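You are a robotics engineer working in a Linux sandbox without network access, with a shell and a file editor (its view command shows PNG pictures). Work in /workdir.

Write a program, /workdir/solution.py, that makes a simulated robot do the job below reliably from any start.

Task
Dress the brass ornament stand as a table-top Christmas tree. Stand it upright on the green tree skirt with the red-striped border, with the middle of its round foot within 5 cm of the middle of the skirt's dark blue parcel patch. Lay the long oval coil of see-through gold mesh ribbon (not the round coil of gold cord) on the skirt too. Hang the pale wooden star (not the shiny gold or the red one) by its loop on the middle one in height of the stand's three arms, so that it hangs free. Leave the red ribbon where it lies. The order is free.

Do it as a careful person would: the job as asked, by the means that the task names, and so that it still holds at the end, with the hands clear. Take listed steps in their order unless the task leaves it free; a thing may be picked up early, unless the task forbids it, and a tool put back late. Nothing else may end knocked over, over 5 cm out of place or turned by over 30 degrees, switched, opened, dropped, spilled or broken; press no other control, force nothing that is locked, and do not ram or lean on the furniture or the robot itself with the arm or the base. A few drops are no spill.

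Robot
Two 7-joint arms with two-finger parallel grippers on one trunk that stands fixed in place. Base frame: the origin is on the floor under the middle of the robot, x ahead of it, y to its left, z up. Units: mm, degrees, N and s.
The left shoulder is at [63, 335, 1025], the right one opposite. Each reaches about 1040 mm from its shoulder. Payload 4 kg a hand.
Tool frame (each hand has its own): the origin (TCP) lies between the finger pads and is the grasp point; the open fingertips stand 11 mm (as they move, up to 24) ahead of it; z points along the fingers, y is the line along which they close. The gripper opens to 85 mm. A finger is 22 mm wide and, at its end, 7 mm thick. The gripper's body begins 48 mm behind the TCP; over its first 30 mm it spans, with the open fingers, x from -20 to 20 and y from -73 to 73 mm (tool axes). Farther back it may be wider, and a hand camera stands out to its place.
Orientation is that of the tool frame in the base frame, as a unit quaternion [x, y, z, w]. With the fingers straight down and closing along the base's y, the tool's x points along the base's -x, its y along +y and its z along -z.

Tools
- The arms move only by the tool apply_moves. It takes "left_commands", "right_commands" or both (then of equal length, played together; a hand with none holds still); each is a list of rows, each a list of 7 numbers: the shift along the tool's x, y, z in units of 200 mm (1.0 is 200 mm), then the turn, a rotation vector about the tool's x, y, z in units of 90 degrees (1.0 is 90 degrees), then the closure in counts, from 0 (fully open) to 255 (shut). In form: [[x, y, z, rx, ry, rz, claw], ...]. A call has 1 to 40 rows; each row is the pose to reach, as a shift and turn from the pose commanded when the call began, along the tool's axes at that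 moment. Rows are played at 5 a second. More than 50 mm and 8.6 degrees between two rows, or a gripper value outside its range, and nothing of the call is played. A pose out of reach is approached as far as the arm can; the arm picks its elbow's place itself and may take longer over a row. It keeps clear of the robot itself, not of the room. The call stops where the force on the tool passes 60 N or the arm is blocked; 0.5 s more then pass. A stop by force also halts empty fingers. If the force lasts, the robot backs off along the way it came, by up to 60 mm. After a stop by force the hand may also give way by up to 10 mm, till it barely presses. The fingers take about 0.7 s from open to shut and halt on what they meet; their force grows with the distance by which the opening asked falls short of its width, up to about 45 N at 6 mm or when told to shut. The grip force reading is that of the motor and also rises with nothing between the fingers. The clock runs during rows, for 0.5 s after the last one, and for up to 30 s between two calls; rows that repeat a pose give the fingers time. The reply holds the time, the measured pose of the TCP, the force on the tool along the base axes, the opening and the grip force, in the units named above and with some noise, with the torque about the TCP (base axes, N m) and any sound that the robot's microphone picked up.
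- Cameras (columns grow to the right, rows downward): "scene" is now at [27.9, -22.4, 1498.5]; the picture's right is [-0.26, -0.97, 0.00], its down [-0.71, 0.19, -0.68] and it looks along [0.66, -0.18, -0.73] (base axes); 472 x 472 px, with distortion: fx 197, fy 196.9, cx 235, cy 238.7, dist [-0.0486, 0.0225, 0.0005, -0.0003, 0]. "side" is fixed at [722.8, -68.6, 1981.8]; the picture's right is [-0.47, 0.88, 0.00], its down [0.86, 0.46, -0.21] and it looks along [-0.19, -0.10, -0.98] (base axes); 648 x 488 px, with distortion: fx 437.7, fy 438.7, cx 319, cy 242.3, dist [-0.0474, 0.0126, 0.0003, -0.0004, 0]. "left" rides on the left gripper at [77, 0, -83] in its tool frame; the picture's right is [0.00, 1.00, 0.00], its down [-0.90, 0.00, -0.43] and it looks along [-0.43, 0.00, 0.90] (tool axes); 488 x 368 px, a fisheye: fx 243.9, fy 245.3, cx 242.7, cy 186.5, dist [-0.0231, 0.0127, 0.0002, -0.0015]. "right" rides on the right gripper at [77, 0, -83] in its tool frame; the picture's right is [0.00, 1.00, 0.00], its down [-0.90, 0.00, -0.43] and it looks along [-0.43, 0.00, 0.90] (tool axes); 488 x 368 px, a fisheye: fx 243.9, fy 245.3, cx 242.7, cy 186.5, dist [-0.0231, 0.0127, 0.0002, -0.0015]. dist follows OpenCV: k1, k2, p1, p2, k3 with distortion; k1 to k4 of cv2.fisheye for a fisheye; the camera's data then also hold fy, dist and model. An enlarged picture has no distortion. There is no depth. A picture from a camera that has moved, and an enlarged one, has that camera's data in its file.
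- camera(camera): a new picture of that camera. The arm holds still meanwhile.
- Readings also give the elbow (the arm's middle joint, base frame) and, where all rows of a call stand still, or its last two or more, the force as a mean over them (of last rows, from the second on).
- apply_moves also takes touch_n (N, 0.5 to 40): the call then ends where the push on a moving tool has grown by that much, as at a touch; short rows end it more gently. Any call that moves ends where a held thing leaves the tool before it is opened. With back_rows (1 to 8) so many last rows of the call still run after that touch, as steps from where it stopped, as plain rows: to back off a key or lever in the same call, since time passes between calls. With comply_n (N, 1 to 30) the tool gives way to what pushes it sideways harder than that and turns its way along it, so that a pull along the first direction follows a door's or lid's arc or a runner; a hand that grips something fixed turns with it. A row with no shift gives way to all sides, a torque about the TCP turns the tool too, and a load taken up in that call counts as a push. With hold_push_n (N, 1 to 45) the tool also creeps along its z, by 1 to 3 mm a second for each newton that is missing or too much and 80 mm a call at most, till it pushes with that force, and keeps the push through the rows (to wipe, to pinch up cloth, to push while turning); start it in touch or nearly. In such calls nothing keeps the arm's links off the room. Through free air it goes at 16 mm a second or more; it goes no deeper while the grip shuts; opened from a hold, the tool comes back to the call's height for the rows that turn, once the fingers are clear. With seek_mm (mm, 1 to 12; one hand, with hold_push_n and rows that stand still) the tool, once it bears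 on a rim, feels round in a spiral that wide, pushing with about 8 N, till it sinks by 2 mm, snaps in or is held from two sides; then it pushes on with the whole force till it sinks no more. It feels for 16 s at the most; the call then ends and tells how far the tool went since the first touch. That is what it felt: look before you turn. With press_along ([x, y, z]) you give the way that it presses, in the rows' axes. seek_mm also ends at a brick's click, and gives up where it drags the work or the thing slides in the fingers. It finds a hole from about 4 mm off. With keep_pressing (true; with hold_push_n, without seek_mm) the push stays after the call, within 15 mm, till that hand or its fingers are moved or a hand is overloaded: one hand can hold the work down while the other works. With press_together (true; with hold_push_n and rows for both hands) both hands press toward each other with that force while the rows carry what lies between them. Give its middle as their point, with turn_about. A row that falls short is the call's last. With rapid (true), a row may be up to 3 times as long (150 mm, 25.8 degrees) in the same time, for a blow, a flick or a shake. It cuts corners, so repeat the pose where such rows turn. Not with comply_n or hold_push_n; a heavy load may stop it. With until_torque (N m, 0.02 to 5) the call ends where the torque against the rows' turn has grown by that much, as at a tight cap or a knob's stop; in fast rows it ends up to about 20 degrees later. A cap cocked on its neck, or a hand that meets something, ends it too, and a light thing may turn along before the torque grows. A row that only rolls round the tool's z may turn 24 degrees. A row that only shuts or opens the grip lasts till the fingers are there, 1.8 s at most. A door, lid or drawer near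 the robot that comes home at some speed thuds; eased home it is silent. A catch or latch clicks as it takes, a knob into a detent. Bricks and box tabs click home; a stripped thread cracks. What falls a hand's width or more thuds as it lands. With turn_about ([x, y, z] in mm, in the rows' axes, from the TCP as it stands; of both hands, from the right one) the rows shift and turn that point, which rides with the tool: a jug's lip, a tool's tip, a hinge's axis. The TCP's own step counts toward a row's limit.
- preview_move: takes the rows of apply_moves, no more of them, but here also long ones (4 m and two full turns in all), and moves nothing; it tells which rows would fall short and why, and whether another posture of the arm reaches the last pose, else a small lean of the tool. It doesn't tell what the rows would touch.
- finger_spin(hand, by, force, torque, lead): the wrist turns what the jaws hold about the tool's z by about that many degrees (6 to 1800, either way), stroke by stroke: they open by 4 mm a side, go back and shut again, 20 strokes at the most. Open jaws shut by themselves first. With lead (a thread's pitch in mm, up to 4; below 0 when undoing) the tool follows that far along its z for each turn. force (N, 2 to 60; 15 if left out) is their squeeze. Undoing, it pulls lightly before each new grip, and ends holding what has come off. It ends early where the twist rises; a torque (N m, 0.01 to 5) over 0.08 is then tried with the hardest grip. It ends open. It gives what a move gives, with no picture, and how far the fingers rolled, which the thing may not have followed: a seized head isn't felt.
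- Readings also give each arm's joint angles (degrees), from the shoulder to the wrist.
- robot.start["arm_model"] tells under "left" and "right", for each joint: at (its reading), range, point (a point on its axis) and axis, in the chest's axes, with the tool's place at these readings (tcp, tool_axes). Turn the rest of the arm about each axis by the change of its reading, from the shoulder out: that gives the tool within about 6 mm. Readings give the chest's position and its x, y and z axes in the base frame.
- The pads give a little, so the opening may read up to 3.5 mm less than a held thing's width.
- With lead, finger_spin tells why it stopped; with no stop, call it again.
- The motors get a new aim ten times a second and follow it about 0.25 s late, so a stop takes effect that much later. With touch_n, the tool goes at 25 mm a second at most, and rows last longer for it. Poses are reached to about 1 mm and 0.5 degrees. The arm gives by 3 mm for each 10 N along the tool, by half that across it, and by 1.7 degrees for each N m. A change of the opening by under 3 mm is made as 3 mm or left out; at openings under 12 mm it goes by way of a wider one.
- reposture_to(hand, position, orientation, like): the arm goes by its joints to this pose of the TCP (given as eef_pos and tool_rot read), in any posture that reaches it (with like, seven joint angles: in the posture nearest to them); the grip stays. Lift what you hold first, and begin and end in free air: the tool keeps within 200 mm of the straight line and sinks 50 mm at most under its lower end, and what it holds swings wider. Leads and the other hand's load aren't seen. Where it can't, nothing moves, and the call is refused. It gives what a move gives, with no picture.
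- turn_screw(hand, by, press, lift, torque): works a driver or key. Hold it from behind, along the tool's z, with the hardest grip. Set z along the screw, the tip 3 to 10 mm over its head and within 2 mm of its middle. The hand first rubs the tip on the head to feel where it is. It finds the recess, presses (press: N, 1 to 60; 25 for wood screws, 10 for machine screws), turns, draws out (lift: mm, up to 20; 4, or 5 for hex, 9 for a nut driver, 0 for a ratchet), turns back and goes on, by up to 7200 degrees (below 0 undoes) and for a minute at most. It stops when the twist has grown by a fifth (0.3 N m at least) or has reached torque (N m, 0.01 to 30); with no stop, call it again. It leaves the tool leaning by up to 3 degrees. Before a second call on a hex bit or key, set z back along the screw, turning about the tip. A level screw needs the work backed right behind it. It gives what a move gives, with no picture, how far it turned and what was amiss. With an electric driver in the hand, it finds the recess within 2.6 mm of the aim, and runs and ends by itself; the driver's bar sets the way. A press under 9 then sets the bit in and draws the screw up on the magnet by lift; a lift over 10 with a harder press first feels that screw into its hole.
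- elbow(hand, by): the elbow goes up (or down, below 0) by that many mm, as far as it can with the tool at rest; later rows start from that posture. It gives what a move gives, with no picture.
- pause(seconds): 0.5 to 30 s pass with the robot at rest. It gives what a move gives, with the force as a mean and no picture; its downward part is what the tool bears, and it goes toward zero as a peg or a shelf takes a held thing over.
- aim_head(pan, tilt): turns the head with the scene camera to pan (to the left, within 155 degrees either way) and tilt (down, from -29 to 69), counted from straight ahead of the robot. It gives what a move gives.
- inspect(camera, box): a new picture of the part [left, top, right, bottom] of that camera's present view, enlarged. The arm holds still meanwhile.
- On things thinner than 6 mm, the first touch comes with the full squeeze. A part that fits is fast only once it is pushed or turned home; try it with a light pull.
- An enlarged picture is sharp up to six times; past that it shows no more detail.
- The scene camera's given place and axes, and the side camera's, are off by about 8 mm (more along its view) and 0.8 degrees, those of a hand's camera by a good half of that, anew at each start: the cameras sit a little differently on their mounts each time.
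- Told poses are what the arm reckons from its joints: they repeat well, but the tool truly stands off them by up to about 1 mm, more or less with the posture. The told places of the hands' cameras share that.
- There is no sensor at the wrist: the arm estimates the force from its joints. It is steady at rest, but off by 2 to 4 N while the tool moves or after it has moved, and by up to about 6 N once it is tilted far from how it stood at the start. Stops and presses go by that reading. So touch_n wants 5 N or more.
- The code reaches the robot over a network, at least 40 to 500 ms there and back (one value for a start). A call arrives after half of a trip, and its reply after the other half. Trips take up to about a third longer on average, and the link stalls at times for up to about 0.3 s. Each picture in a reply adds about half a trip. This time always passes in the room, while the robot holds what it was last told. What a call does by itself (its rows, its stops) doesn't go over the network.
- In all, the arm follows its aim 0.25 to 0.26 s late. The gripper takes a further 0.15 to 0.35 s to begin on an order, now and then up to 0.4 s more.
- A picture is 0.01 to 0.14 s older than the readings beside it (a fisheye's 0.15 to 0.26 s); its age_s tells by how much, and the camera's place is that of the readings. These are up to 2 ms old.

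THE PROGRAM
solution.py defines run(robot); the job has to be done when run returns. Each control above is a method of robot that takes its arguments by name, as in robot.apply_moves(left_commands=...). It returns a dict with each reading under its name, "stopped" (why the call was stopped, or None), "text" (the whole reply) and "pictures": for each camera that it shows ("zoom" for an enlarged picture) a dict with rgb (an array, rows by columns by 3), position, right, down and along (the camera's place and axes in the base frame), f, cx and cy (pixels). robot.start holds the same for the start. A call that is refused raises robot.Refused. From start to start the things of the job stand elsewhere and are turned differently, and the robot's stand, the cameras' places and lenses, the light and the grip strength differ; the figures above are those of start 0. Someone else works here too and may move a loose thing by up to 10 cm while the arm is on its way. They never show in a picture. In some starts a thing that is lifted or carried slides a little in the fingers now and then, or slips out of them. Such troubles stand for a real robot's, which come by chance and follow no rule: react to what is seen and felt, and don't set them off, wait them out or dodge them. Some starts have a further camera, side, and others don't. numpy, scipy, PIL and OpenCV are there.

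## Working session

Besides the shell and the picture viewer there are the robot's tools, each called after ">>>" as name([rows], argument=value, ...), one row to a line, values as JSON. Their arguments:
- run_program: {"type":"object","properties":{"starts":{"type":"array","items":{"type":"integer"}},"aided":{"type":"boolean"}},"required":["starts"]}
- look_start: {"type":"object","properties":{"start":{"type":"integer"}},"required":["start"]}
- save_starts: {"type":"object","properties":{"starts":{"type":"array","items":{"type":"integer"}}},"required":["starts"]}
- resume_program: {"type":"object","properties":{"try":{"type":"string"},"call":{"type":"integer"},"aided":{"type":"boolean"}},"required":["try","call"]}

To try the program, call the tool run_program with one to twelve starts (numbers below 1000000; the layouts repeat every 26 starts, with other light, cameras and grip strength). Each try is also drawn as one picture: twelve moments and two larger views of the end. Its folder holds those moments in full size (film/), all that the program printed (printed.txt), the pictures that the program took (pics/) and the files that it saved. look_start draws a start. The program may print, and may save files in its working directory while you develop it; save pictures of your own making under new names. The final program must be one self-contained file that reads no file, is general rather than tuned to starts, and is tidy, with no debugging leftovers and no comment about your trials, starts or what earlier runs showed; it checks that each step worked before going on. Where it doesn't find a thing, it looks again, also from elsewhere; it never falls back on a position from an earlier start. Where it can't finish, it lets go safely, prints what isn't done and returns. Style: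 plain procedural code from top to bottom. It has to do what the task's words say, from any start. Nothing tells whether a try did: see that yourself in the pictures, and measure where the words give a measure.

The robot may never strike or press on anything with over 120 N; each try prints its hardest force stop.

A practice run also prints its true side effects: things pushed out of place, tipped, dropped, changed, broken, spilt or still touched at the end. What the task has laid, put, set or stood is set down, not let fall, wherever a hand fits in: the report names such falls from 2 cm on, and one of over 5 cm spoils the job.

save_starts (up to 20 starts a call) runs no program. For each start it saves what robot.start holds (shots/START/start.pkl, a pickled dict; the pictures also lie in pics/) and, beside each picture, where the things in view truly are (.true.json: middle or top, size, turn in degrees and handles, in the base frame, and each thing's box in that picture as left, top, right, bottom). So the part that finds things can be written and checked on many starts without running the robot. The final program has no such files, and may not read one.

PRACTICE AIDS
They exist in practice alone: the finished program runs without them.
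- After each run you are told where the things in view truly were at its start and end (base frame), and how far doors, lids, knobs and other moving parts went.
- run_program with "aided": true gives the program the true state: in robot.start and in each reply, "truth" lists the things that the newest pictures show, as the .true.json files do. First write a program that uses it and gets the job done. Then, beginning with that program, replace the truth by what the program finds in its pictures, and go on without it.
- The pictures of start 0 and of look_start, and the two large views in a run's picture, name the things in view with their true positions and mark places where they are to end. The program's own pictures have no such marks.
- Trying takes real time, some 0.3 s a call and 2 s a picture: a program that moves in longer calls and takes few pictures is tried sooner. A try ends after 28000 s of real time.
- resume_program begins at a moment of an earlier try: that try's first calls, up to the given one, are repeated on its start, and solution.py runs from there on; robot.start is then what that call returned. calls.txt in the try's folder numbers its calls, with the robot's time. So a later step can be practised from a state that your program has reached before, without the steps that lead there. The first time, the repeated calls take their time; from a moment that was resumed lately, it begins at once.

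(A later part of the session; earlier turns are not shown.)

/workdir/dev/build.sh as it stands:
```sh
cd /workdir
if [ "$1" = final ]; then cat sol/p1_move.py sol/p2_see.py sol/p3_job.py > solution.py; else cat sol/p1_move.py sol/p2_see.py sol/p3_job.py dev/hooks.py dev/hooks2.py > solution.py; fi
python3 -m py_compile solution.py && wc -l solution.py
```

```bash
cd /workdir && cat sol/p2_see.py
```

```text
# ---------------------------------------------------------------- pictures

def project(picture, points):
    """The pixel places of points, in a fisheye picture or an enlarged one."""
    x, y, z = np.moveaxis((points - picture["position"]).astype(np.float32) @ picture["axes"], -1, 0)
    if picture.get("model") == "fisheye":
        r = np.hypot(x, y) + 1e-6
        angle = np.arctan2(r, z)
        scale = angle * np.polyval(np.float32([*picture["dist"][::-1], 1]), angle * angle) / r
    else:
        scale = 1 / np.maximum(z, 1)
    return np.stack([picture["cx"] + picture["f"] * scale * x, picture["cy"] + picture.get("fy", picture["f"]) * scale * y], -1)


def reframed(picture, origin, axes):
    """The picture with its camera's place and axes given in another frame."""
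    return dict(picture, position=(picture["position"] - origin) @ axes, axes=np.float32(axes.T @ picture["axes"]))


def soften(layer, sigma):
    return cv2.GaussianBlur(layer, (0, 0), sigma) if sigma else layer


def edge_layer(rgb):
    """Each pixel's edge strength against its surroundings, as a vector along twice the edge's normal angle."""
    lab = soften(cv2.cvtColor(rgb / np.float32(255), cv2.COLOR_RGB2Lab), 0.7)
    gx, gy = cv2.Sobel(lab, -1, 1, 0), cv2.Sobel(lab, -1, 0, 1)
    vector = np.stack([(gx * gx - gy * gy).sum(2), 2 * (gx * gy).sum(2)], -1)
    strength = np.sqrt(np.linalg.norm(vector, axis=2)) + 1e-3
    return vector / (strength * (soften(strength, 3) + np.median(strength)))[..., None]


def free_view(picture, tcp, rot, opening):
    """Which pixels show the room, and neither the gripper nor the lens's rim."""
    rows, columns = np.indices(picture["rgb"].shape[:2])
    x, y = (columns - picture["cx"]) / picture["f"], (rows - picture["cy"]) / picture["f"]
    r = np.hypot(x, y) + 1e-6
    angle = r if picture.get("model") == "fisheye" else np.arctan(r)
    sight = np.stack([x, y, r / np.tan(angle)], -1) @ picture["axes"].T @ rot
    eye, free = (picture["position"] - tcp) @ rot, angle < 1.05
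    tip = FINGERTIP + 13 * np.sqrt(max(1 - opening / 85, 0))
    for level in (-11, 0, 12):
        _, across, ahead = np.moveaxis(eye + sight * ((level - eye[0]) / np.minimum(sight[..., :1], -1e-3)), -1, 0)
        outward = np.abs(across) - opening / 2
        free &= (ahead > -28) & ((outward < -2) | (ahead > tip + 2 - np.clip(1.5 * (outward - 9), 0, 27)))
    return free


def develop(picture, hand):
    """Set a hand's picture at its camera's true place and add the layers that the finders work on."""
    tcp, rot = tool_pose(hand)
    picture = dict(picture, axes=np.float32([picture["right"], picture["down"], picture["along"]]).T, edges=edge_layer(picture["rgb"]))
    if picture.get("model") == "fisheye" and now[hand + "_opening"] > 84.5:
        calibrate(hand, picture)
    picture["position"] = tcp + rot @ now.get(hand + " camera", CAMERA_AT)
    free = free_view(picture, tcp, rot, now[hand + "_opening"])
    red, green, blue = np.moveaxis(np.log(soften(np.float32(picture["rgb"]), 1) + 6), -1, 0)
    tint = np.stack([green, red - green, green - blue], -1)
    bright = free & (green > np.percentile(green[free], 55))
    light, redness, yellowness = np.moveaxis(tint - np.median(tint[bright], axis=0), -1, 0)   # against the table's wood

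    def near(value, middle, width):
        return np.exp(-((value - middle) / width) ** 4)

    felt = near(redness, -0.27, 0.16) * near(yellowness, 0.2, 0.25) * (light < -0.3)
    layers = dict(free=1, patch=near(redness, -0.1, 0.2) * near(yellowness, -0.45, 0.3) * (light < -0.6) - felt,
                  skirt=felt + (redness > 0.25) * (yellowness < 0),
                  gold=np.clip(yellowness / 0.25 - 0.3, 0, 1) * near(redness, 0.25 * yellowness, 0.17),
                  wood=near(redness, 0.03, 0.18) * near(yellowness, 0.1, 0.28) * (light > -0.5))
    picture.update({name: np.float32(layer * free) for name, layer in layers.items()}, edges=picture["edges"] * free[..., None])
    return picture


def sample(picture, name, pixels, sigma=0.0):
    """A layer's values at rows of pixel places, blurred by about so many pixels."""
    sigma = 1.5 ** round(np.log(sigma) / np.log(1.5)) if sigma > 0.6 else 0
    if (name, sigma) not in picture:
        layer = soften(picture[name], sigma)
        picture[name, sigma] = layer - soften(layer, 2.5 * sigma + 4) if name == "edges" else layer
    return cv2.remap(picture[name, sigma], np.float32(np.clip(pixels, -9, 9999)), None, cv2.INTER_LINEAR)


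# ---------------------------------------------------------------- fitting outlines

def grid(*axes):
    return np.stack(np.meshgrid(*axes, indexing="ij"), -1).reshape(-1, len(axes)).astype(float)


def strokes(corners, count):
    """A chain of lines cut into strokes, so many to a line; a stroke is a pair of points."""
    corners, t = np.asarray(corners, float), np.arange(count)[:, None, None] / count + [[0], [1 / count]]
    return (corners[:-1, None, None] + t * np.diff(corners, axis=0)[:, None, None]).reshape(-1, 2, 3)


def ring(radius, count, centre):
    return strokes(centre + radius * heading(np.linspace(0, 360, count + 1)), 1)


def edge_evidence(picture, ends, blur):
    """How well edges run along strokes."""
    a, b = np.moveaxis(project(picture, ends), 2, 0)
    (dx, dy), vector = np.moveaxis(b - a, -1, 0), sample(picture, "edges", (a + b) / 2, blur)
    return (vector[..., 0] * (dy * dy - dx * dx) - 2 * vector[..., 1] * dx * dy) / (dx * dx + dy * dy + 1), (a + b) / 2


def fall_of(layer):
    """The evidence that strokes lead from where a layer is strong to where it is weak."""
    def evidence(picture, ends, blur):
        a, b = np.moveaxis(project(picture, ends), 2, 0)
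        return sample(picture, layer, a, blur) - sample(picture, layer, b, blur), b
    return evidence


def scores_of(pictures, evidence, poses, blur=0.0):
    """The mean evidence for a thing at each of some poses; what the pictures do not show counts against it by half."""
    total, shown = np.zeros((2, len(poses)))
    for picture in pictures:
        sigma = blur * picture["f"] / np.linalg.norm(np.median(poses[:, :3], axis=0) - picture["position"])
        for part in (slice(first, first + 1000) for first in range(0, len(poses), 1000)):
            values, pixels = evidence(picture, poses[part], sigma)
            free = sample(picture, "free", pixels)
            total[part] += (values * free).mean(1)
            shown[part] += free.mean(1)
    return 2 * total / (shown + len(pictures))


def widened(rows, width):
    return np.pad(np.array(rows, float), ((0, 0), (0, width - len(rows[0]))))


def best_poses(pictures, evidence, poses, steps, blur, count=5, levels=5):
    """The poses that fit best, the best first, and their scores.

    The best few of the given poses climb, along the step vectors, in ever finer steps and sharper pictures.
    """
    steps, scores, best = widened(steps, poses.shape[1]), scores_of(pictures, evidence, poses, blur), []
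    for _ in range(min(count, len(poses))):
        best.append(poses[np.argmax(scores)])
        scores[(np.abs(poses - best[-1]) <= 1.5 * np.abs(steps).max(0))[:, np.any(steps, axis=0)].all(1)] -= 9
    best, moves = np.array(best), grid(*[(0, -1, 1)] * len(steps)) @ steps
    for scale in np.repeat(0.5 ** np.arange(1, levels + 1), 2):
        trials = best[:, None] + scale * moves
        scores = scores_of(pictures, evidence, trials.reshape(-1, poses.shape[1]), blur * scale).reshape(len(best), -1)
        best, scores = trials[np.arange(len(best)), scores.argmax(1)], scores.max(1)
    return best[np.argsort(-scores)], -np.sort(-scores)


def best_leaning(pictures, evidence, poses, steps, most, step, count):
    """As best_poses, for a thing that may lean so far from these poses."""
    leans = np.arange(-most, most + step / 2, step)
    poses = (widened(poses, 6)[:, None] + grid(*[[0]] * 4, leans, leans)).reshape(-1, 6)
    return best_poses(pictures, evidence, poses, np.vstack([widened(steps, 6), step * np.eye(6)[4:]]), 2, count)


def accepted(poses, scores, least):
    return poses[0] if scores[0] >= least else None


def outline_of(ends, evidence=edge_evidence):
    """The evidence for a level thing with these strokes."""
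    return lambda picture, poses, blur: evidence(picture, placed(ends, poses), blur)


def calibrate(hand, picture):
    """Find the camera's true place on its hand from the open finger pads in all its pictures so far."""
    pad = np.concatenate([strokes([[11, 44, 6], [11, 44, -26.6]], 12), strokes([[11, 49.1, 6], [11, 49.1, -26.6]], 12),
                          strokes([[11, 44, 7.7], [11, 49.1, 7.7]], 3), strokes([[11, 44, -26.6], [11, 49.1, -26.6]], 3),
                          strokes([[9, 42.5, -26.6], [-10.5, 42.5, -26.6], [-10.5, 42.5, 4]], 8),
                          strokes([[-6.5, 42.5, FINGERTIP], [7, 42.5, FINGERTIP]], 5)])
    pads = np.concatenate([pad, pad * [1, -1, 1]])
    now[hand + " edges"] = now.get(hand + " edges", 0) + picture["edges"]
    view = reframed(picture, picture["position"], tool_pose(hand)[1])
    view.update(edges=now[hand + " edges"], free=np.ones(picture["rgb"].shape[:2], np.float32))
    places = CAMERA_AT + grid(np.arange(-14, 15, 2), np.arange(-14, 15, 2), np.arange(-21, 22, 3))
    now[hand + " camera"] = -best_poses([view], outline_of(pads), with_bearings(-places, [0]), 2.5 * np.eye(4)[:3], 0.9)[0][0, :3]


def table_places(near, step):
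    """Places on the table or the skirt: those round a last known place, or else all."""
    span = np.arange(0, 900 if near is None else 135, step)
    xy = (world["patch"] if near is None else near)[:2] + grid(*[np.r_[-span[:0:-1], span]] * 2)
    xy = xy[depth_in("top", xy) > 0]
    return np.c_[xy, world["table"] + SKIRT_THICK * (depth_in("skirt", xy) > 0)]


def with_bearings(places, bearings):
    rows = np.repeat(places, len(bearings), axis=0)
    return np.c_[rows[:, :3], np.tile(bearings, len(places)), rows[:, 4:]]


def free_steps(picture, pose, step, turn):
    """Step vectors across and along the line of sight, and round the upright."""
    sight = unit(pose[:3] - picture["position"])
    across = unit(np.cross(sight, picture["axes"][:, 1]))
    return np.block([[step * np.array([across, np.cross(sight, across), 3 * sight]), np.zeros((3, 1))], [0, 0, 0, turn]])


# ---------------------------------------------------------------- finding the things

def trace(pictures, names, middle):
    """The convex outline of the largest level area round a place that is coloured as in these layers."""
    span = np.arange(-900, 901, 5)
    ground = (middle + grid(span, span, [0])).reshape(len(span), len(span), 3)
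    votes = sum(sample(p, name, project(p, ground)) for p in pictures for name in names)
    shown = sum(sample(p, "free", project(p, ground)) for p in pictures)
    area = cv2.morphologyEx(np.uint8(votes > 0.5 * shown + 0.1), cv2.MORPH_CLOSE, np.ones((3, 3)))
    _, labels, sizes, _ = cv2.connectedComponentsWithStats(cv2.morphologyEx(area, cv2.MORPH_OPEN, np.ones((3, 3))))
    largest = labels == 1 + np.argmax(sizes[1:, cv2.CC_STAT_AREA])
    return np.float64(cv2.convexHull(np.float32(ground[largest][:, :2]))[:, 0])


def find_skirt(pictures):
    """Find the parcel patch from several sides, and so the table's height; then trace the skirt and the table."""
    corners = np.array([[1, 1, 0], [-1, 1, 0], [-1, -1, 0], [1, -1, 0], [1, 1, 0]])
    square = np.stack([strokes(corners * (PATCH_HALVES + offset), 8).mean(1) for offset in (-5, 5)], 1)
    spokes = np.stack([radius * heading(np.arange(0.0, 360, 30)) for radius in (38, 90)], 1)
    places = grid(np.arange(300, 1050, 20), np.arange(-600, 600, 20), np.arange(-500, 0, 25) + shoulder("left")[2], [0])
    rough, _ = best_poses(pictures, outline_of(spokes, fall_of("patch")), places, np.diag([20, 20, 25, 0])[:3], 10, levels=2)
    poses, scores = best_poses(pictures, outline_of(square, fall_of("patch")), with_bearings(rough, np.arange(0, 180, 10)),
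                               np.diag([10, 10, 12, 10]), 8)
    if scores[0] < 0.65:
        return False
    patch, table = poses[0, :3], poses[0, :3] - SKIRT_THICK * UP
    world.update(patch=patch, table=table[2], skirt=trace(pictures, ["skirt"], patch), top=trace(pictures, ["skirt", "wood"], table))
    return True


def coil_evidence(picture, poses, blur):
    """How the gold tint falls across the coil's silhouette: its lower rim toward the camera, its upper rim away from it."""
    bearings = np.r_[np.linspace(-75, 75, 7), [90] * 7, np.linspace(105, 255, 7), [270] * 7]
    middles = (COIL_STRAIGHT - 8) * np.r_[[1] * 7, np.linspace(1, -1, 7), [-1] * 7, np.linspace(-1, 1, 7)][:, None] * heading(0.0)
    inner, outer = (placed(middles + (COIL_OUTER + offset) * heading(bearings), poses) for offset in (-22, 2))
    rise = COIL_HEIGHT * UP * (((outer - inner) * (picture["position"] - inner)).sum(-1, keepdims=True) < 0)
    inner, outer = project(picture, inner + rise), project(picture, outer + rise)
    return sample(picture, "gold", inner, blur) - sample(picture, "gold", outer, blur), inner


def find_coil(pictures, near=None):
    """The coil's middle and the bearing of its long axis, away from the robot."""
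    poses = with_bearings(table_places(near, 20), np.arange(-90, 90, 7.5))
    poses, scores = best_poses(pictures, coil_evidence, poses, np.diag([20, 20, 0, 7.5])[[0, 1, 3]], 14, levels=3)
    return accepted(poses, scores, 0.48)


def coil_is_under(pictures, coil, side):
    """Whether the view from above the wall on one side shows the coil's other wall and far bend where expected."""
    along, bend = np.arange(100, COIL_STRAIGHT + 1, 10), heading(np.arange(-60.0, 61, 15))
    mesh = np.r_[grid(along, [-50 * side], [25, 45]), [COIL_STRAIGHT, 0, 35] + 42 * bend]
    bare = np.r_[grid(along, [-5 * side], [0]), grid(along, [-90 * side], [COIL_HEIGHT]), [COIL_STRAIGHT, 0, COIL_HEIGHT] + 75 * bend]
    return scores_of(pictures, outline_of(np.stack([mesh, bare], 1), fall_of("gold")), coil[None], 3)[0] > 0.3


def rod_edges(rods, counts, eye):
    """Strokes along both edges of the silhouettes of rods, so many to an edge."""
    edges = []
    for (a, b, radius), count in zip(rods, counts):
        along = a[:, None, None] + (b - a)[:, None, None] * strokes([0 * UP, UP], count)[..., 2:]
        side = radius * unit(np.cross(b - a, a - eye))[:, None, None]
        edges += [along + side, along - side]
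    return np.concatenate(edges, 1)


def stand_outline(foot_count=36, rod_counts=(20, 7, 1, 7, 1, 7, 1)):
    """The evidence for the stand, from so many strokes round its foot and along each of its rods."""
    def evidence(picture, poses, blur):
        foot = placed(ring(FOOT_RADIUS, foot_count, FOOT_RIM * UP), poses)
        return edge_evidence(picture, np.concatenate([foot, rod_edges(stand_rods(poses), rod_counts, picture["position"])], 1), blur)
    return evidence


def best_posts(pictures, near, lean=()):
    """The places where the stand's foot and pole fit best."""
    places, evidence = with_bearings(table_places(near, 6), [0 if near is None else near[3]]), stand_outline(18, [7])
    places = np.c_[places, np.tile(lean, (len(places), 1))]
    posts, _ = best_poses(pictures, evidence, places, np.diag([6, 6, 0, 0])[:2], 3, count=10, levels=2)
    return best_poses(pictures, evidence, posts, free_steps(pictures[0], posts[0], 3, 0)[:3], 2, count=3, levels=4)


def find_post(pictures, near):
    """The stand's place from its foot and pole alone, with its bearing and lean as last seen."""
    return accepted(*best_posts(pictures, near, near[4:]), 0.41)


def find_stand(pictures, near=None):
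    """The middle of the stand's underside, the bearing of its middle arm and, if it does not stand level, its lean."""
    posts, bearings = best_posts(pictures, near)[0], np.arange(0, 360, 2)
    steps = free_steps(pictures[0], posts[0], 3, 4)
    poses, scores = best_poses(pictures, stand_outline(), with_bearings(posts, bearings), steps, 3, count=10)
    if scores[0] < (0.36 if near is None else 0.46):
        posts = best_leaning(pictures, stand_outline(18, [7]), posts, steps[:3], 12, 1.5, 4)[0][:2]
        posts = (posts[:, None] + np.arange(-3, 4)[:, None] * widened(steps, 6)[2] / 3).reshape(-1, 6)
        leaning, better = best_leaning(pictures, stand_outline(), with_bearings(posts, bearings), steps, 1.5, 1.5, 10)
        if better[0] > scores[0] + 0.08:
            poses, scores = leaning, better - 0.06
    return accepted(poses, scores, 0.3 if near is None else 0.38)


def find_held_stand(pictures, near):
    """The pose of the stand in the other hand: about as expected, or lower."""
    steps = np.array([free_steps(pictures[-1], near, 3, 0)[0], [0, 0, 3, 0], [0, 0, 0, 4]])
    poses = near + grid(np.arange(-6, 7), np.arange(-38, 7), np.arange(-1, 2)) @ steps
    return accepted(*best_poses(pictures[-1:], stand_outline(), poses, steps, 3, levels=3), 0.25)


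def find_arms(pictures, near):
    """The stand's pose made exact from its arms, seen along the middle one."""
    def evidence(picture, poses, blur):
        rods = [(poses[:, :3] + 220 * UP, poses[:, :3] + 350 * UP, POLE_RADIUS), *stand_rods(poses)[1:]]
        return edge_evidence(picture, rod_edges(rods, [8, 7, 1, 8, 3, 8, 2], picture["position"]), blur)

    steps = np.array([[*2 * heading(near[3] + 90), -1.2], [0, 0, 0, 1.2], [0, 0, 2, 0], [*4 * heading(near[3]), 0]])
    poses = near[:4] + grid(np.arange(-5, 6), np.arange(-7, 8), np.arange(-6, 7), [0]) @ steps
    return accepted(*best_poses(pictures[-1:], evidence, poses, steps, 1.2, count=8, levels=4), 0.39)


def star_outline(count):
    """The evidence for the star's upper face, from so many strokes to a side; seen edge-on, any line would fit it."""
    face = strokes(np.resize([STAR_POINT, STAR_NOTCH], 11)[:, None] * heading(np.arange(11) * 36.0) + STAR_THICK * UP, count)

    def evidence(picture, poses, blur):
        values, pixels = edge_evidence(picture, placed(face, poses), blur)
        facing = (axes_of(poses)[:, :, 2] * unit(picture["position"] - poses[:, :3])).sum(1, keepdims=True)
        return values * np.clip(3 * facing, 0, 1), pixels
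    return evidence


def loop_outline(centre):
    return outline_of(np.concatenate([ring(LOOP_RADIUS + side * LOOP_WIRE, 24, centre) for side in (-1, 1)]))


def wooden(pictures, places):
    """Those of some places round which the pictures show the colour of pale wood."""
    spots = np.array_split(places[:, None] + np.r_[0 * UP[None], 14 * heading(np.arange(0.0, 360, 60))] + STAR_THICK * UP, 4)
    wood, shown = (sum(np.concatenate([sample(p, name, project(p, part)) for part in spots]).mean(1) for p in pictures)
                   for name in ("wood", "free"))
    return places[wood > 0.6 * shown + 0.2]


def best_upright_stars(pictures, places):
    """The poses that fit best for a star that stands on its edge, with its face toward the camera."""
    facing = bearing_of(pictures[0]["position"] - places.mean(0)) + np.arange(-75, 76, 15)
    leans = np.vstack([tilt * heading(facing + 90)[:, :2] for tilt in (60, 85)])
    poses = (widened(with_bearings(places, np.arange(0, 72, 12)), 6)[:, None] + np.pad(leans, ((0, 0), (4, 0)))).reshape(-1, 6)
    steps = np.vstack([widened(free_steps(pictures[-1], places.mean(0), 4, 12), 6), 14 * np.eye(6)[4:]])
    poses, _ = best_poses(pictures[-1:], star_outline(2), poses, steps, 2.5, count=20, levels=2)
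    return best_poses(pictures, star_outline(4), poses, steps / 2, 1.5, count=4)


def find_star(pictures, near=None):
    """The middle of the wooden star's underside, the bearing of its loop, and how it leans."""
    ground = table_places(near, 5)
    places = wooden(pictures, ground) if near is None else np.vstack([ground, ground + 25 * UP, ground + 55 * UP])
    if not len(places):
        return None
    poses, _ = best_poses(pictures, star_outline(2), with_bearings(places, np.arange(0, 72, 12)),
                          np.diag([5, 5, 0, 12])[[0, 1, 3]], 2.5, count=12, levels=2)
    steps = free_steps(pictures[-1], poses[0], 2.5, 5)
    poses, scores = best_poses(pictures, star_outline(4), poses, steps, 1.5, count=8)
    if near is not None:
        leaning, better = best_leaning(pictures, star_outline(4), poses[:1], steps, 30, 10, 4)
        if np.hypot(*leaning[0, 4:]) > 5 and better[0] > 1.05 * scores[0]:
            poses, scores = leaning, better
    if near is not None and scores[0] < 0.75:
        upright, better = best_upright_stars(pictures, ground + 32 * UP)
        if better[0] > 1.05 * scores[0]:
            poses, scores = upright, better
    poses = widened(poses[:1], 6) + grid([0], [0], [0], np.arange(0, 360, 72), [0], [0])
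    loops = scores_of(pictures, loop_outline([LOOP_AT, 0, STAR_THICK / 2]), poses, 0.7)
    return accepted(poses[np.argsort(-loops)], scores, 0.35 if near is None else 0.55)


def find_held_loop(pictures, near):
    """The middle of the held star's loop in the right hand's tool frame; where it is expected, less evidence will do."""
    view = reframed(pictures[-1], *tool_pose("right"))
    poses = with_bearings(HELD_LOOP + grid(np.arange(-32, 21, 2), np.arange(-24, 25, 2), np.arange(-30, 21, 5)), [0])
    poses, scores = best_poses([view], loop_outline(0 * UP), poses, free_steps(view, HELD_LOOP, 2, 0)[:3], 1.2)
    return accepted(poses[:, :3], scores, 0.25 if np.linalg.norm(poses[0, :3] - near) < 5 else 0.36)


def find_hung_star(pictures, stand):
    """The star's pose under the middle arm, in axes up, across and outward, from where its loop lets it hang."""
    axes = np.stack([UP, heading(stand[3] - 90), heading(stand[3])], 1)
    origin = stand[:3] + (MIDDLE_ARM - LOOP_ROOM - LOOP_AT) * UP
    poses = grid(np.arange(-9, 10, 3), np.arange(-15, 16, 3), np.arange(15, 106, 6), np.arange(-12, 13, 6))
    views = [reframed(picture, origin, axes) for picture in pictures]
    return accepted(*best_poses(views, star_outline(4), poses, np.diag([3, 3, 6, 6]), 2), 0.43)
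```

```bash
cd /workdir && sed -n 1,290p sol/p3_job.py
```

```text
# ---------------------------------------------------------------- looking round

# For each thing: its finder, the height of its middle, the radius to enlarge, and the camera's distance and dips.
SIGHTS = {"stand": (find_stand, 170, 270, 480, (30, 40, 50)), "coil": (find_coil, 30, 0, 450, (35, 45, 55)),
          "star": (find_star, 0, 140, 280, (60, 75, 90))}


def snap(robot, hand, around=None, radius=0.0):
    """A hand's picture, and with it an enlarged one of the ball round a point if that gains detail."""
    pictures = [develop(keep(robot.camera(camera=hand))["pictures"][hand], hand)]
    if radius:
        whole = pictures[0]
        half = whole["f"] * np.arctan2(radius, np.linalg.norm(around - whole["position"]))
        box = np.clip(project(whole, around) + [[-half], [half]], 0, np.array(whole["rgb"].shape[1::-1]) - 1).astype(int)
        if half < 150 and min(box[1] - box[0]) > 1.2 * half:
            pictures.append(develop(keep(robot.inspect(camera=hand, box=box.ravel().tolist()))["pictures"]["zoom"], hand))
    return pictures


def viewpoints(target, bearings, dips, distance):
    """Tool poses from which the hand's camera sees a point from a distance, clear of the fingers."""
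    bearings, dips = grid(bearings, dips).T
    rots = aim(bearings, dips)
    return target - distance * aim(bearings, dips + 14)[:, :, 2] - rots @ CAMERA_AT, rots


def tool_bearing(hand):
    return bearing_of(tool_pose(hand)[1][:, 1]) + 90


def park(robot, hand):
    """Take a hand out of the way; from there the left one's camera sees the patch and the table beyond it."""
    if hand == "right":
        return go_to(robot, hand, shoulder(hand) + [250, -250, 180], aim(-25.0, 70.0))
    return go_to(robot, hand, *viewpoints(world["patch"] + 170 * UP, (-70, -62, -55), (8, 15), 600))


def survey_from(robot, hand, inward):
    """A picture of the table from high up, so far from the hand's shoulder toward the other."""
    place = shoulder(hand) + [330, -inward * np.sign(shoulder(hand)[1]), 215]
    go_to(robot, hand, np.tile(place, (3, 1)), aim(np.zeros(3), np.array([50.0, 55, 60])))
    return snap(robot, hand)


def survey(robot):
    """Raise the hands and find the table, the skirt and, where they show, the other things."""
    world["table"], pictures = shoulder("left")[2] + 130, []   # until the table is seen, the hands keep high
    for hand in ("right", "left"):
        shift_by(robot, hand, max(shoulder(hand)[2] + 200 - tool_pose(hand)[0][2], 1) * UP)
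    for spread in (0, 60, -60):
        for hand, inward in (("right", -80), ("left", -30), ("left", 170), ("right", 120)):
            pictures += survey_from(robot, hand, inward + spread)
        if find_skirt(pictures):
            world.update({name: sight[0](pictures) for name, sight in SIGHTS.items()})
            return True
    return False


def apart(a, b):
    """How far two poses differ, in mm and degrees; a half turn does not count, as the coil looks the same after one."""
    return np.inf if a is None or b is None else np.linalg.norm(a[:2] - b[:2]) + abs(wrap(2 * (a[3] - b[3]))) / 2


def note(name, found):
    """Keep a thing's pose if it was found; gives how far that is from its last pose."""
    last, world[name] = world[name], world[name] if found is None else found
    return apart(last, found)


def glance(robot, hand, name):
    """Look for a thing round its last place from where the hand is; gives how far off that place it is."""
    finder, middle, radius, _, _ = SIGHTS[name]
    return note(name, finder(snap(robot, hand, world[name][:3] + middle * UP, radius), world[name]))


def locate(robot, hand, name):
    """Look at a thing from near by; if it is not there, look from lower down and other sides, then over the whole table."""
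    finder, middle, _, distance, dips = SIGHTS[name]
    last, tried = world[name], []
    for inward in (None, None, None, 150, None, -50, 330, None):
        if inward is not None:
            note(name, finder(survey_from(robot, hand, inward)))
        if world[name] is None:
            continue
        target = world[name][:3] + middle * UP
        bearings = bearing_of(target - shoulder(hand)) + np.arange(-90, 91, 15)
        if name == "coil":   # the mesh shows well only from across its length
            bearings = bearings[np.abs(wrap(2 * (bearings - world["coil"][3]))) > 100]
        others = [b for b in bearings if all(abs(wrap(b - t)) > 25 for t in tried[-2:])]
        go_to(robot, hand, *viewpoints(target, others or bearings, (30, 40) if tried and inward is None else dips, distance))
        tried.append(tool_bearing(hand))
        off = glance(robot, hand, name)
        if off < 40 or off < np.inf and glance(robot, hand, name) < 15:
            return True
    world[name] = last
    return False


# ---------------------------------------------------------------- the stand

POLE_GRIP, POLE_DIP, POLE_LIFT = 85.0, 22.0, 38.0     # where the hand takes the pole, its dip, and how far it lifts
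HANG_DIP, HANG_START, HANG_REACH = 5.0, 150.0, 70.0   # the hand's dip, and the loop's first and last distance from the pole
ARM_BEARINGS = np.arange(245.0, 276, 5)               # with the middle arm to the right, no arm is in the ribbon's way


def hang_pose(stand, reach, loop=HELD_LOOP):
    """The tool pose that puts the held loop round the middle arm's line, so far from the pole."""
    rot = aim(stand[..., 3] + 180, HANG_DIP, -HELD_TURN)
    centre = stand[..., :3] + (MIDDLE_ARM + ARM_TIP[1] / 2) * UP + reach * heading(stand[..., 3])
    return centre - rot @ loop, rot


def hang_postures(stands):
    """Postures from which the star can be hung on these stands: which stand, and with what ease."""
    q, index = postures("right", *hang_pose(stands, HANG_START))
    route = [(hang_pose(stands[index], r)[0], stands[index, 3] + 180) for r in (HANG_START, HANG_REACH, HANG_START + 30)]
    return q, index, rehearse("right", q, route, HANG_DIP, -HELD_TURN)


def coil_gap(places):
    """The room between the coil and the stand's foot, were the foot at these places."""
    if world["coil"] is None:
        return np.full(np.shape(places)[:-1], 999.0)
    return coil_distance(world["coil"], places) - FOOT_RADIUS


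def stand_spot():
    """Where the foot is to go: just beyond the patch's middle, to leave room for the coil, and clear of the coil."""
    spots = world["patch"] + np.vstack([r * heading(np.arange(0.0, 360, 15)) for r in range(0, 25, 3)])
    best = world["patch"] + 15 * unit(world["patch"] * [1, 1, 0])
    return spots[np.argmax(np.minimum(coil_gap(spots), 15) - 0.5 * np.linalg.norm(spots - best, axis=1))]


def stand_is_placed():
    stand = world["stand"]
    return stand is not None and np.linalg.norm(stand[:2] - world["patch"][:2]) < 32 and np.linalg.norm(stand[4:]) < 3.5


def stand_is_turned():
    return np.abs(wrap(world["stand"][3] - ARM_BEARINGS)).min() < 3 and hang_postures(world["stand"][None])[2].max(initial=0) > 12


def stand_route(foot, spot, takes, leaves):
    """The tool's places and bearings, for rows of bearings."""
    grip = POLE_GRIP * UP + 0 * heading(takes)
    return [(foot + grip - 150 * aim(takes, 10.0)[..., 2], takes), (foot + grip, takes), (foot + grip + POLE_LIFT * UP, takes),
            (np.r_[spot[:2], foot[2] + POLE_LIFT] + grip, leaves), (spot + grip, leaves),
            (spot + grip - 150 * aim(leaves, 10.0)[..., 2], leaves)]


def plan_stand(spot, failed):
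    """Choose the bearings along which the hand takes and leaves the stand, and the arm's first posture."""
    stand = world["stand"]
    _, index, ease = hang_postures(with_bearings(spot[None], ARM_BEARINGS))
    ease = np.array([ease[index == k].max(initial=0) for k in range(len(ARM_BEARINGS))])
    wanted = ARM_BEARINGS[ease >= min(25, ease.max())].mean()
    takes = bearing_of(stand[:3] - shoulder("right")) + np.arange(-70.0, 71, 10)
    takes = takes[np.abs(wrap(takes + 180 - stand[3] - STAND_ARMS[0][0])) > 55]   # not under the lowest arm
    q, index = postures("right", stand_route(stand[:3], spot, takes, takes)[0][0], aim(takes, POLE_DIP), each=10)
    leaves = bearing_of(spot - shoulder("right")) + np.arange(-60.0, 61, 10)
    free = clearance("right", q) > 8 if len(q) else np.zeros(0, bool)
    if not free.any():
        return None
    q, takes, leaves = np.repeat(q[free], 13, axis=0), np.repeat(takes[index[free]], 13), np.tile(leaves, free.sum())
    leaves += (wanted - stand[3] - leaves + takes + 5) % 10 - 5
    ease = rehearse("right", q, stand_route(stand[:3], spot, takes, leaves), POLE_DIP, load=STAND_MASS)
    miss, repeats = np.abs(wrap(stand[3] + leaves - takes - wanted)), sum(np.abs(wrap(takes - take)) < 15 for take in failed)
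    merit = (np.minimum(ease, 22) - 0.35 * miss - 20 * (miss > 11) - 100 * (ease < 6) - 15 * repeats
             - 0.02 * np.abs(leaves - takes) - 0.02 * np.abs(q - joints("right")).sum(1))
    best = np.argmax(merit)
    return (takes[best], leaves[best], q[best]) if ease[best] >= 6 else None


def holds_pole():
    return 9 < now["right_opening"] < 20


def take_pole(robot, bearing):
    """Close in on the pole in two steps, looking before each, and grip it."""
    for back, allowed, speed, touch in ((70, 30, 80, None), (0, 15, 35, 8)):
        if note("stand", find_post(snap(robot, "right"), world["stand"])) > allowed:
            return False
        lean = axes_of(widened([world["stand"]], 6)[0] * [0, 0, 0, 0, 1, 1])
        place = world["stand"][:3] + lean @ (POLE_GRIP * UP - back * aim(bearing, 10.0)[:, 2])
        if not move(robot, "right", place, lean @ aim(bearing, POLE_DIP), speed, touch):
            return False
    set_grip(robot, "right", SHUT)
    return holds_pole()


def sight_sag(robot, turn, default):
    """How much lower than at a fresh grip the held stand hangs, to the left hand's camera."""
    expected = np.r_[tool_pose("right")[0] - POLE_GRIP * UP, tool_bearing("right") + turn]
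    found = find_held_stand(snap(robot, "left", expected[:3] + 150 * UP, 240), expected)
    return default if found is None else expected[2] - found[2]


def guide_stand(robot, lift, over, turn):
    """Lift the stand and carry it in short legs. Where the pole has slid, rise by as much before going on; gives the slide."""
    start, end = np.r_[lift], np.r_[over]
    legs = int(max(np.linalg.norm(end[:3] - start[:3]) / 35, abs(end[3] - start[3]) / 25)) + 1
    zero, slide = sight_sag(robot, turn, 0.0), 0.0
    for stop in np.linspace(start, end, legs + 1):
        for _ in range(2 * TRIES):
            if not (move(robot, "right", stop[:3] + slide * UP, aim(stop[3], POLE_DIP), speed=70) and holds_pole()):
                return slide
            last, slide = slide, max(sight_sag(robot, turn, zero + slide) - zero, 0)
            if slide < last + 6:
                break
    return slide


def carry_stand(robot, failed):
    """Take the stand by its pole, stand it on the patch and draw back. A bearing that did not serve is added to failed."""
    spot = stand_spot()
    plan = plan_stand(spot, failed)
    if plan is None:
        return
    take, leave, posture = plan
    failed.append(take)
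    if not travel(robot, "right", posture):
        return
    if take_pole(robot, take):
        turn = world["stand"][3] - take
        slide = guide_stand(robot, *stand_route(world["stand"][:3], spot, take, leave)[2:4], turn)
        if tool_pose("right")[0][2] > spot[2] + POLE_GRIP + POLE_LIFT / 2:
            failed.pop()
        if holds_pole():
            shift_by(robot, "right", -(POLE_LIFT + 25) * UP, speed=15, touch=7)
        world["stand"] = np.r_[tool_pose("right")[0][:2], spot[2], tool_bearing("right") + turn]
        set_grip(robot, "right", OPEN)
        if slide > 15:
            move(robot, "right", world["stand"][:3] + POLE_GRIP * UP, speed=40, touch=7)
    set_grip(robot, "right", OPEN)
    back = 150 - np.linalg.norm((world["stand"][:3] - tool_pose("right")[0])[:2])
    shift_by(robot, "right", -max(back, 1) * aim(tool_bearing("right"), 10.0)[:, 2], speed=90)


def place_stand(robot, dressed=False):
    failed = []
    for attempt in range(TRIES + 1):
        if not locate(robot, "right", "stand"):
            return False
        if stand_is_placed() and (dressed or stand_is_turned()) or attempt == TRIES:
            return stand_is_placed()
        carry_stand(robot, failed)


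# ---------------------------------------------------------------- the star

# The ways to take the star between a point and the opposite side, as the hand's turn and dip; the first suits hanging.
GRASPS = [(turn, dip) for dip in (90.0, 65.0, 45.0) for turn in (HELD_TURN, -18.0, 54.0, -54.0, 126.0, -126.0, 162.0, -162.0)]


def grasp_pose(star, grasp, back):
    """The tool pose so far back from where the open fingertips reach the star's underside."""
    (turn, dip), axes = grasp, axes_of(star)
    rot = aim(turn, dip)
    middle = (STAR_POINT - STAR_POINT * np.cos(np.pi / 5)) / 2 * np.cos(np.radians(5 * turn - 90)) * heading(turn - 90)
    return star[:3] + axes @ (middle + (11 * rot[2, 0] - FINGERTIP * rot[2, 2]) * UP - back * rot[:, 2]), axes @ rot


def choose_grasp(failed):
    """The grasp with room for the hand that has failed least, the plainest first."""
    q, index = postures("right", *zip(*(grasp_pose(world["star"], grasp, 30) for grasp in GRASPS)), each=12)
    if not len(q):
        return GRASPS[0]
    failures = np.array([sum(1 + (other == grasp) for other in failed if (other[0] - grasp[0]) % 180 == 0) for grasp in GRASPS])
    room = np.minimum(clearance("right", q), 4) + np.minimum(slack("right", q), 15)
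    return GRASPS[index[np.argmax(room - 0.3 * index - 3 * (index > 0) - 6 * failures[index])]]


def pick_star(robot, failed):
    """Take the lying star and lift it; gives the grasp if it is held. Grasps that do not take are added to failed."""
    grasp = choose_grasp(failed)
    if not go_to(robot, "right", *grasp_pose(world["star"], grasp, 120)):
        failed.append(grasp)
        return None
    ready = all(glance(robot, "right", "star") < allowed and move(robot, "right", *grasp_pose(world["star"], grasp, back), 80, touch)
                for back, allowed, touch in ((45, 40, None), (25, 12, 7)))
    failed.append(grasp)
    ground, rot = grasp_pose(world["star"], grasp, 0)
    if ready:
        move(robot, "right", ground + 15 * rot[:, 2], speed=12, touch=6)
    if ready and (ground - tool_pose("right")[0]) @ rot[:, 2] < 6:
        shift_by(robot, "right", -4.5 * rot[:, 2], speed=30)   # the fingertips come forward as they close
        set_grip(robot, "right", SHUT)
        if holds_star():
```

```bash
cd /workdir && sed -n 290,520p sol/p3_job.py
```

```text
        if holds_star():
            failed.clear()
    else:
        grasp = None
    move(robot, "right", ground - 100 * rot[:, 2], speed=70)
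    return grasp if holds_star() else None


def put_star_down(robot, grasp, place):
    """Lay the held star flat at a free place on the table."""
    poses = [grasp_pose(np.r_[place + 80 * UP, bearing, 0, 0], grasp, 0) for bearing in range(0, 360, 30)]
    go_to(robot, "right", *map(np.array, zip(*poses)), carrying=True)
    height = tool_pose("right")[0][2]
    if holds_star():
        shift_by(robot, "right", (world["table"] - height) * UP, speed=25, touch=6)
    set_grip(robot, "right", OPEN)
    world["star"] = np.r_[tool_pose("right")[0][:2], world["table"], tool_bearing("right") - grasp[0], 0, 0]
    move(robot, "right", np.r_[tool_pose("right")[0][:2], height + 1], speed=80)


def sight_loop(robot, near):
    """Pictures through the held star's loop, and the loop's middle in the tool frame."""
    tcp, rot = tool_pose("right")
    pictures = snap(robot, "right", tcp + rot @ (HELD_LOOP + [-15, -5, 0]), 60)
    return pictures, find_held_loop(pictures, near) if holds_star() else None


def thread_loop(robot, wary):
    """From in front of the middle arm, pass the loop over it; gives the loop's height above the arm if it is on."""
    pictures, loop = sight_loop(robot, HELD_LOOP)
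    if loop is None or note("stand", find_arms(pictures, world["stand"])) == np.inf and wary:
        return None
    stand = world["stand"]
    for reach, touch in ((ARM_TIP[0] + 18, None), (HANG_REACH, 6)):
        glide(robot, "right", [hang_pose(stand, max(reach, ARM_TIP[0] + 14), loop), hang_pose(stand, reach, loop)], 40, touch)
        _, loop = sight_loop(robot, loop)
        if loop is None:
            return None
    tcp, rot = tool_pose("right")
    offset = tcp + rot @ loop - stand[:3] - MIDDLE_ARM * UP
    out, across = offset @ heading(stand[3]), offset @ heading(stand[3] + 90)
    return offset[2] if np.hypot(across, offset[2]) < LOOP_ROOM + 2 and out < ARM_LENGTH - 10 else None


def thread_star(robot, wary):
    """Bring the held star's loop onto the middle arm, lower it, let go and draw back; tells whether it was let go there."""
    q, _, ease = hang_postures(world["stand"][None])
    if not travel(robot, "right", q, np.where(ease > 5, comfort("right", q) + 0.5 * np.minimum(ease, 20), -np.inf), True):
        return False
    for _ in range(3):
        start, height = tool_pose("right")[0], thread_loop(robot, wary)
        out = heading(world["stand"][3])
        if height is not None:
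            shift_by(robot, "right", -max(height + LOOP_ROOM - 2, 0.5) * UP, speed=20)
            set_grip(robot, "right", OPEN)
            shift_by(robot, "right", (HANG_START + 30 - HANG_REACH) * out, speed=60)
            return True
        if not holds_star():
            break
        shift_by(robot, "right", ((start - tool_pose("right")[0]) @ out + 3) * out, speed=30, touch=7)
    return False


def star_hangs(robot):
    """Look for the star under the middle arm, from where the hand is and then from either side."""
    stand = world["stand"]
    middle = stand[:3] + (MIDDLE_ARM - LOOP_AT) * UP + HANG_REACH * heading(stand[3])
    for side in (0, 1, -1):
        if side:
            go_to(robot, "right", *viewpoints(middle, stand[3] + 180 + side * np.array([10, 25, 40]), (5, 20), 300))
        if find_hung_star(snap(robot, "right", middle, 110), stand) is not None:
            return True
    return False


def hang_star(robot):
    failed, home, wary = [], None, True
    for _ in range(3 * TRIES):
        if not locate(robot, "right", "star"):
            return star_hangs(robot)
        home = world["star"][:3] if home is None else home
        grasp = pick_star(robot, failed)
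        if grasp is None:
            set_grip(robot, "right", OPEN)
            continue
        let_go = grasp == GRASPS[0] and thread_star(robot, wary)
        place, expected = tool_pose("right")[0], world["stand"]
        if holds_star():
            put_star_down(robot, grasp, home)
            if grasp == GRASPS[0] and place_stand(robot):
                wary = apart(expected, world["stand"]) > 20
            continue
        if not let_go:
            set_grip(robot, "right", OPEN)
        out = np.linalg.norm(place[:2] - expected[:2])
        if out < HANG_START:
            shift_by(robot, "right", (HANG_START + 30 - out) * heading(expected[3]), speed=60)
        if out < HANG_START + 50 and star_hangs(robot):
            return True
        world["star"] = np.r_[place[:2], world["table"], 0, 0, 0]
    return False


# ---------------------------------------------------------------- the ribbon

# Places on the coil's walls that take in all its turns, from its middle; the first keeps its loose ends in best.
PINCHES = np.array([[100.0, -42, 40], [100, 46, 40], [40, -42, 40], [40, 46, 40], [-20, 46, 40]])


def coil_margin(coil):
    """How far the coil stays inside the skirt's outline."""
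    return depth_in("skirt", np.array(coil_axis(coil))).min() - COIL_OUTER


def tree_place():
    return world["stand"][:3] if stand_is_placed() else world["patch"]


def ribbon_is_laid():
    return coil_margin(world["coil"]) > -20 and coil_gap(tree_place()) > -20


def coil_bed(bearing):
    """Where a coil with this bearing lies best on the skirt, with the stand on its right."""
    beside = np.r_[tree_place()[:2], world["patch"][2]] + (FOOT_RADIUS + COIL_OUTER + 16) * heading(bearing + 90)
    return max((np.r_[beside + t * heading(bearing), bearing] for t in range(-150, 150, 5)), key=coil_margin)


def ribbon_route(coil, bed, pinch):
    """The tool's places and bearings round the stand. The lifted coil droops, so it is drawn upright as it comes down."""
    pivot, (take, leave) = tree_place(), (pose[:3] + turned(pinch, pose[3]) for pose in (coil, bed))
    first, last = turned(take + 160 * UP - pivot, -coil[3]), turned(leave + 130 * UP - pivot, -bed[3])
    swing = [(pivot + turned(offset, bearing), bearing)
             for offset, bearing in zip(np.linspace(first, last, 5), np.linspace(coil[3], bed[3], 5))]
    return [(take + 90 * UP, coil[3]), (take, coil[3]), *swing,
            (leave + turned([0, -0.7 * pinch[1], 80], bed[3]), bed[3]), (leave, bed[3]), (leave + 90 * UP, bed[3])]


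def plan_ribbon():
    """Choose a bed for the coil before the stand; gives the pinch, the tool's route, its dip and the arm's posture."""
    coil, beds = world["coil"], [coil_bed(bearing) for bearing in np.arange(105.0, 126, 5)]
    coil[3] += 180 * ((tree_place() - coil[:3]) @ heading(coil[3] + 90) > 0)   # so that the stand is on its right
    coil[3] = 115 + wrap(coil[3] - 115)
    for pinch in PINCHES:
        plans = []
        for dip in np.arange(55.0, 81, 5):
            routes = [ribbon_route(coil, bed, pinch) for bed in beds]
            q, _ = postures("left", routes[0][0][0], aim(coil[3], dip))
            for bed, route in zip(beds, routes):
                ease = rehearse("left", q, route, dip, near_stand=False)
                merit = np.minimum(ease, 25) - 0.03 * np.abs(q - joints("left")).sum(1) - 0.05 * np.abs(q[:, 2])
                merit += 0.7 * min(coil_margin(bed), 22) - 0.5 * abs(bed[3] - 115) - 0.2 * abs(dip - 70)
                plans += [(merit[k], pinch, route, dip, q[k]) for k in np.flatnonzero(ease > 6)]
        if plans:
            return max(plans, key=lambda plan: plan[0])[1:]
    return None


def holds_ribbon():
    return now["left_opening"] > 1


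def carry_ribbon(robot, wary):
    """Pinch the coil's wall and lay the coil on its bed; the hand ends open and above the table."""
    plan = plan_ribbon()
    if plan is None or not travel(robot, "left", plan[3]):
        return
    pinch, route, dip, _ = plan
    if wary and not coil_is_under(snap(robot, "left"), world["coil"], np.sign(pinch[1])):
        return
    _, take, lift, *swing, low, leave, away = [(p, aim(b, dip)) for p, b in route]
    if move(robot, "left", *take, speed=60, touch=12):
        set_grip(robot, "left", SHUT)
        for poses, speed in (([lift], 60), (swing, 110), ([low, leave], 55)):
            if not (holds_ribbon() and glide(robot, "left", poses, speed)):
                break
        place, bearing = tool_pose("left")[0], tool_bearing("left")
        if holds_ribbon() and place[2] > leave[0][2] + 8:
            move(robot, "left", np.r_[place[:2], leave[0][2]], speed=40, touch=8)
        world["coil"] = np.r_[(place - turned(pinch, bearing))[:2], world["patch"][2], bearing]
        set_grip(robot, "left", 80)
    move(robot, "left", np.r_[tool_pose("left")[0][:2], away[0][2]], speed=80)
    set_grip(robot, "left", OPEN)


def lay_ribbon(robot):
    for attempt in range(TRIES + 1):
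        expected = world["coil"]
        if not locate(robot, "left", "coil"):
            return False
        if ribbon_is_laid() or attempt == TRIES:
            return ribbon_is_laid()
        carry_ribbon(robot, wary=attempt == 0 or apart(expected, world["coil"]) > 30)


# ---------------------------------------------------------------- the job

def let_go(robot):
    """Lower whatever a hand still holds until it rests, and open the hand."""
    for hand in ("left", "right"):
        if now[hand + " grip"] != OPEN:
            move(robot, hand, np.r_[tool_pose(hand)[0][:2], world["table"] + 20], speed=25, touch=7)
            set_grip(robot, hand, OPEN)


def run(robot):
    now.clear()
    world.clear()
    keep(robot.start)
    learn_arms(robot.start)
    now["left grip"] = now["right grip"] = OPEN
    stood = hung = laid = False
    try:
        if survey(robot):
            park(robot, "left")
            for last in (False, True):   # the second round checks that all still holds, and mends what does not
                stood = place_stand(robot, hung)
                hung = stood and (hung and star_hangs(robot) or hang_star(robot))
                park(robot, "right")
                laid = (hung or last) and lay_ribbon(robot)
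                park(robot, "left")
    except robot.Refused as refusal:
        print("The robot refused a call:", refusal)
        let_go(robot)
    for done, step in ((stood, "the stand is not on the patch"), (laid, "the mesh ribbon is not on the skirt"),
                       (hung, "the wooden star does not hang on the middle arm")):
        if not done:
            print("Not done:", step)
```

```bash
cd /workdir && bash dev/build.sh final && python3 dev/rep.py runs/037_start123 runs/037_start118 2>&1 | head -80; ls runs/037_start123; cat dev/drop2.py
```

```text
1265 solution.py
== 037_start123 rib 2 stand 1 pick 1 thread 0 put 0 rej 28 stand 0.52 coil 0.70 star 0.92 post 0.53 held_stand 0.46 check 0.63 Not done: the wooden star does not hang on the middle arm
   @ find_star [ 434.5 -225.5  787.5  120.    53.5  -15.1] 0.36 REJECTED err [ 238.4 -236.5  741.5  125. ]
   @ find_star [ 422.7 -205.9  782.8  192.8   87.6   28. ] 0.41 REJECTED err [ 226.6 -216.9  736.8 -162.2]
   @ find_star [649.4 -57.6 800.1 117.5  -8.4   9.1] 0.38 REJECTED err [453.3 -68.6 754.1 122.5]
   @ find_star [1257.8  552.   761.8  309.     0.     0. ] 0.31 REJECTED err [1061.7  540.9  715.8  -46. ]
   @ find_star [ 420.4 -148.   787.7    2.8   13.9   85.7] 0.42 REJECTED err [ 224.3 -159.   741.7    7.8]
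   @ find_star [ 422.  -173.7  784.2  337.1   87.4   18.6] 0.37 REJECTED err [ 226.  -184.7  738.2  -17.9]
   @ find_star [ 475.9 -650.1  752.9   51.8    0.     0. ] 0.28 REJECTED err [ 279.8 -661.1  706.9   56.8]
   @ find_star [423.  -97.6 783.8 305.2 -42.4  10. ] 0.43 REJECTED err [ 227.  -108.6  737.8  -49.8]
   @ find_star [987.3 772.9 762.5 340.1   0.    0. ] 0.30 REJECTED err [791.2 761.9 716.5 -14.9]
   @ find_star [423.5 -88.5 795.8 118.9  87.7  12.8] 0.43 REJECTED err [227.4 -99.6 749.8 123.9]
   @ find_star [ 456.6 -236.5  787.6  102.2   26.9   39.4] 0.37 REJECTED err [ 260.5 -247.5  741.6  107.2]
   @ find_hung_star [ -9. -15.  15. -12.] 0.00 REJECTED err
   @ find_hung_star [ -2.2  12.   12.  -11.1] 0.21 REJECTED err
   @ find_hung_star [ 4.7  1.1 93.  11.6] 0.24 REJECTED err
   @ find_star [417.7 -94.9 784.3 217.1  19.7  66.8] 0.43 REJECTED err [ 221.6 -105.9  738.3 -137.9]
   @ find_star [ 425.3 -217.   790.2  217.3   11.    84.4] 0.40 REJECTED err [ 229.2 -228.   744.2 -137.7]
   @ find_star [ 676.7 -149.1  775.6   56.4   13.8   -1.9] 0.28 REJECTED err [ 480.6 -160.1  729.6   61.4]
   @ find_star [1259.2  560.9  759.9  306.6    0.     0. ] 0.31 REJECTED err [1063.2  549.9  713.9  -48.4]
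   @ find_star [424.6 -87.3 793.7 287.6  15.5  72.7] 0.43 REJECTED err [228.5 -98.3 747.7 -67.4]
   @ find_star [ 460.6 -239.   787.8  176.9    5.     2.5] 0.37 REJECTED err [ 264.5 -250.   741.8 -178.1]
   @ find_star [ 461.8 -648.8  753.5  125.4    0.     0. ] 0.32 REJECTED err [ 265.8 -659.8  707.5  130.4]
   @ find_star [ 414.2 -111.7  778.1   79.3  -70.1   41.9] 0.40 REJECTED err [ 218.2 -122.7  732.1   84.3]
   @ find_star [ 593.5 -656.   749.4  123.5    0.     0. ] 0.33 REJECTED err [ 397.4 -667.   703.4  128.5]
   @ find_star [ 427.1 -104.2  802.5  213.6  -41.2   64.5] 0.43 REJECTED err [ 231.  -115.2  756.5 -141.4]
   @ find_star [ 424.2 -216.3  788.   218.6   13.3   88.2] 0.39 REJECTED err [ 228.1 -227.3  742.  -136.4]
   @ find_hung_star [ -9. -15.  15. -12.] 0.00 REJECTED err
   @ find_hung_star [  1.9  12.8  16.1 -16.9] 0.23 REJECTED err
   @ find_hung_star [-8.9 13.8 81.2 10.7] 0.24 REJECTED err
== 037_start118 rib 2 stand 1 pick 6 thread 1 put 1 rej 0 stand 0.57 coil 0.56 star 0.75 post 0.68 held_stand 0.36 held_loop 0.35 arms 0.52 hung_star 0.49 check 0.66
    STOP 135 apply_ [581, -141, 798] [2.7, 1.9, 4.7] stopped in row 2 (right hand): the held thing left the tool; the commanded pose is now the measured one 
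calls.txt
film
film.png
log.pkl
pics
printed.txt
solution.py
trace.txt

# ---- practice only: open the fingers once in each carry, to exercise the recovery
_DONE = set(); _RNG = []
def _drop(robot, hand, name):
    _DONE.add(name)
    set_grip(robot, hand, OPEN); set_grip(robot, hand, OPEN)
    if name != 'stand': set_grip(robot, hand, SHUT)
    print('  !! dropped', name, tool_pose(hand)[0])
def _u(robot):
    if not _RNG: _RNG.append(np.random.default_rng(int(abs(robot.start['left_joint angles'][0]) * 10)))
    return _RNG[0].uniform()
_glide = glide
def glide(robot, hand, poses, speed=150.0, touch=None):
    if hand == 'left' and len(poses) == 4 and 'coil' not in _DONE:
        k = int(_u(robot) * 4)
        if k: _glide(robot, hand, poses[:k], speed)
        _drop(robot, hand, 'coil'); return False
    return _glide(robot, hand, poses, speed, touch)
_keep = keep; _ROBOT = []
def keep(reply):
    _keep(reply)
    st = [f.name for f in _tb.extract_stack()]
    if st[-2] == 'travel' and 'thread_star' in st and 'star' not in _DONE and (_u(_ROBOT[0]) < 0.5):
        _drop(_ROBOT[0], 'right', 'star')
    return reply
_survey2 = survey
def survey(robot):
    _ROBOT.append(robot); return _survey2(robot)
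```

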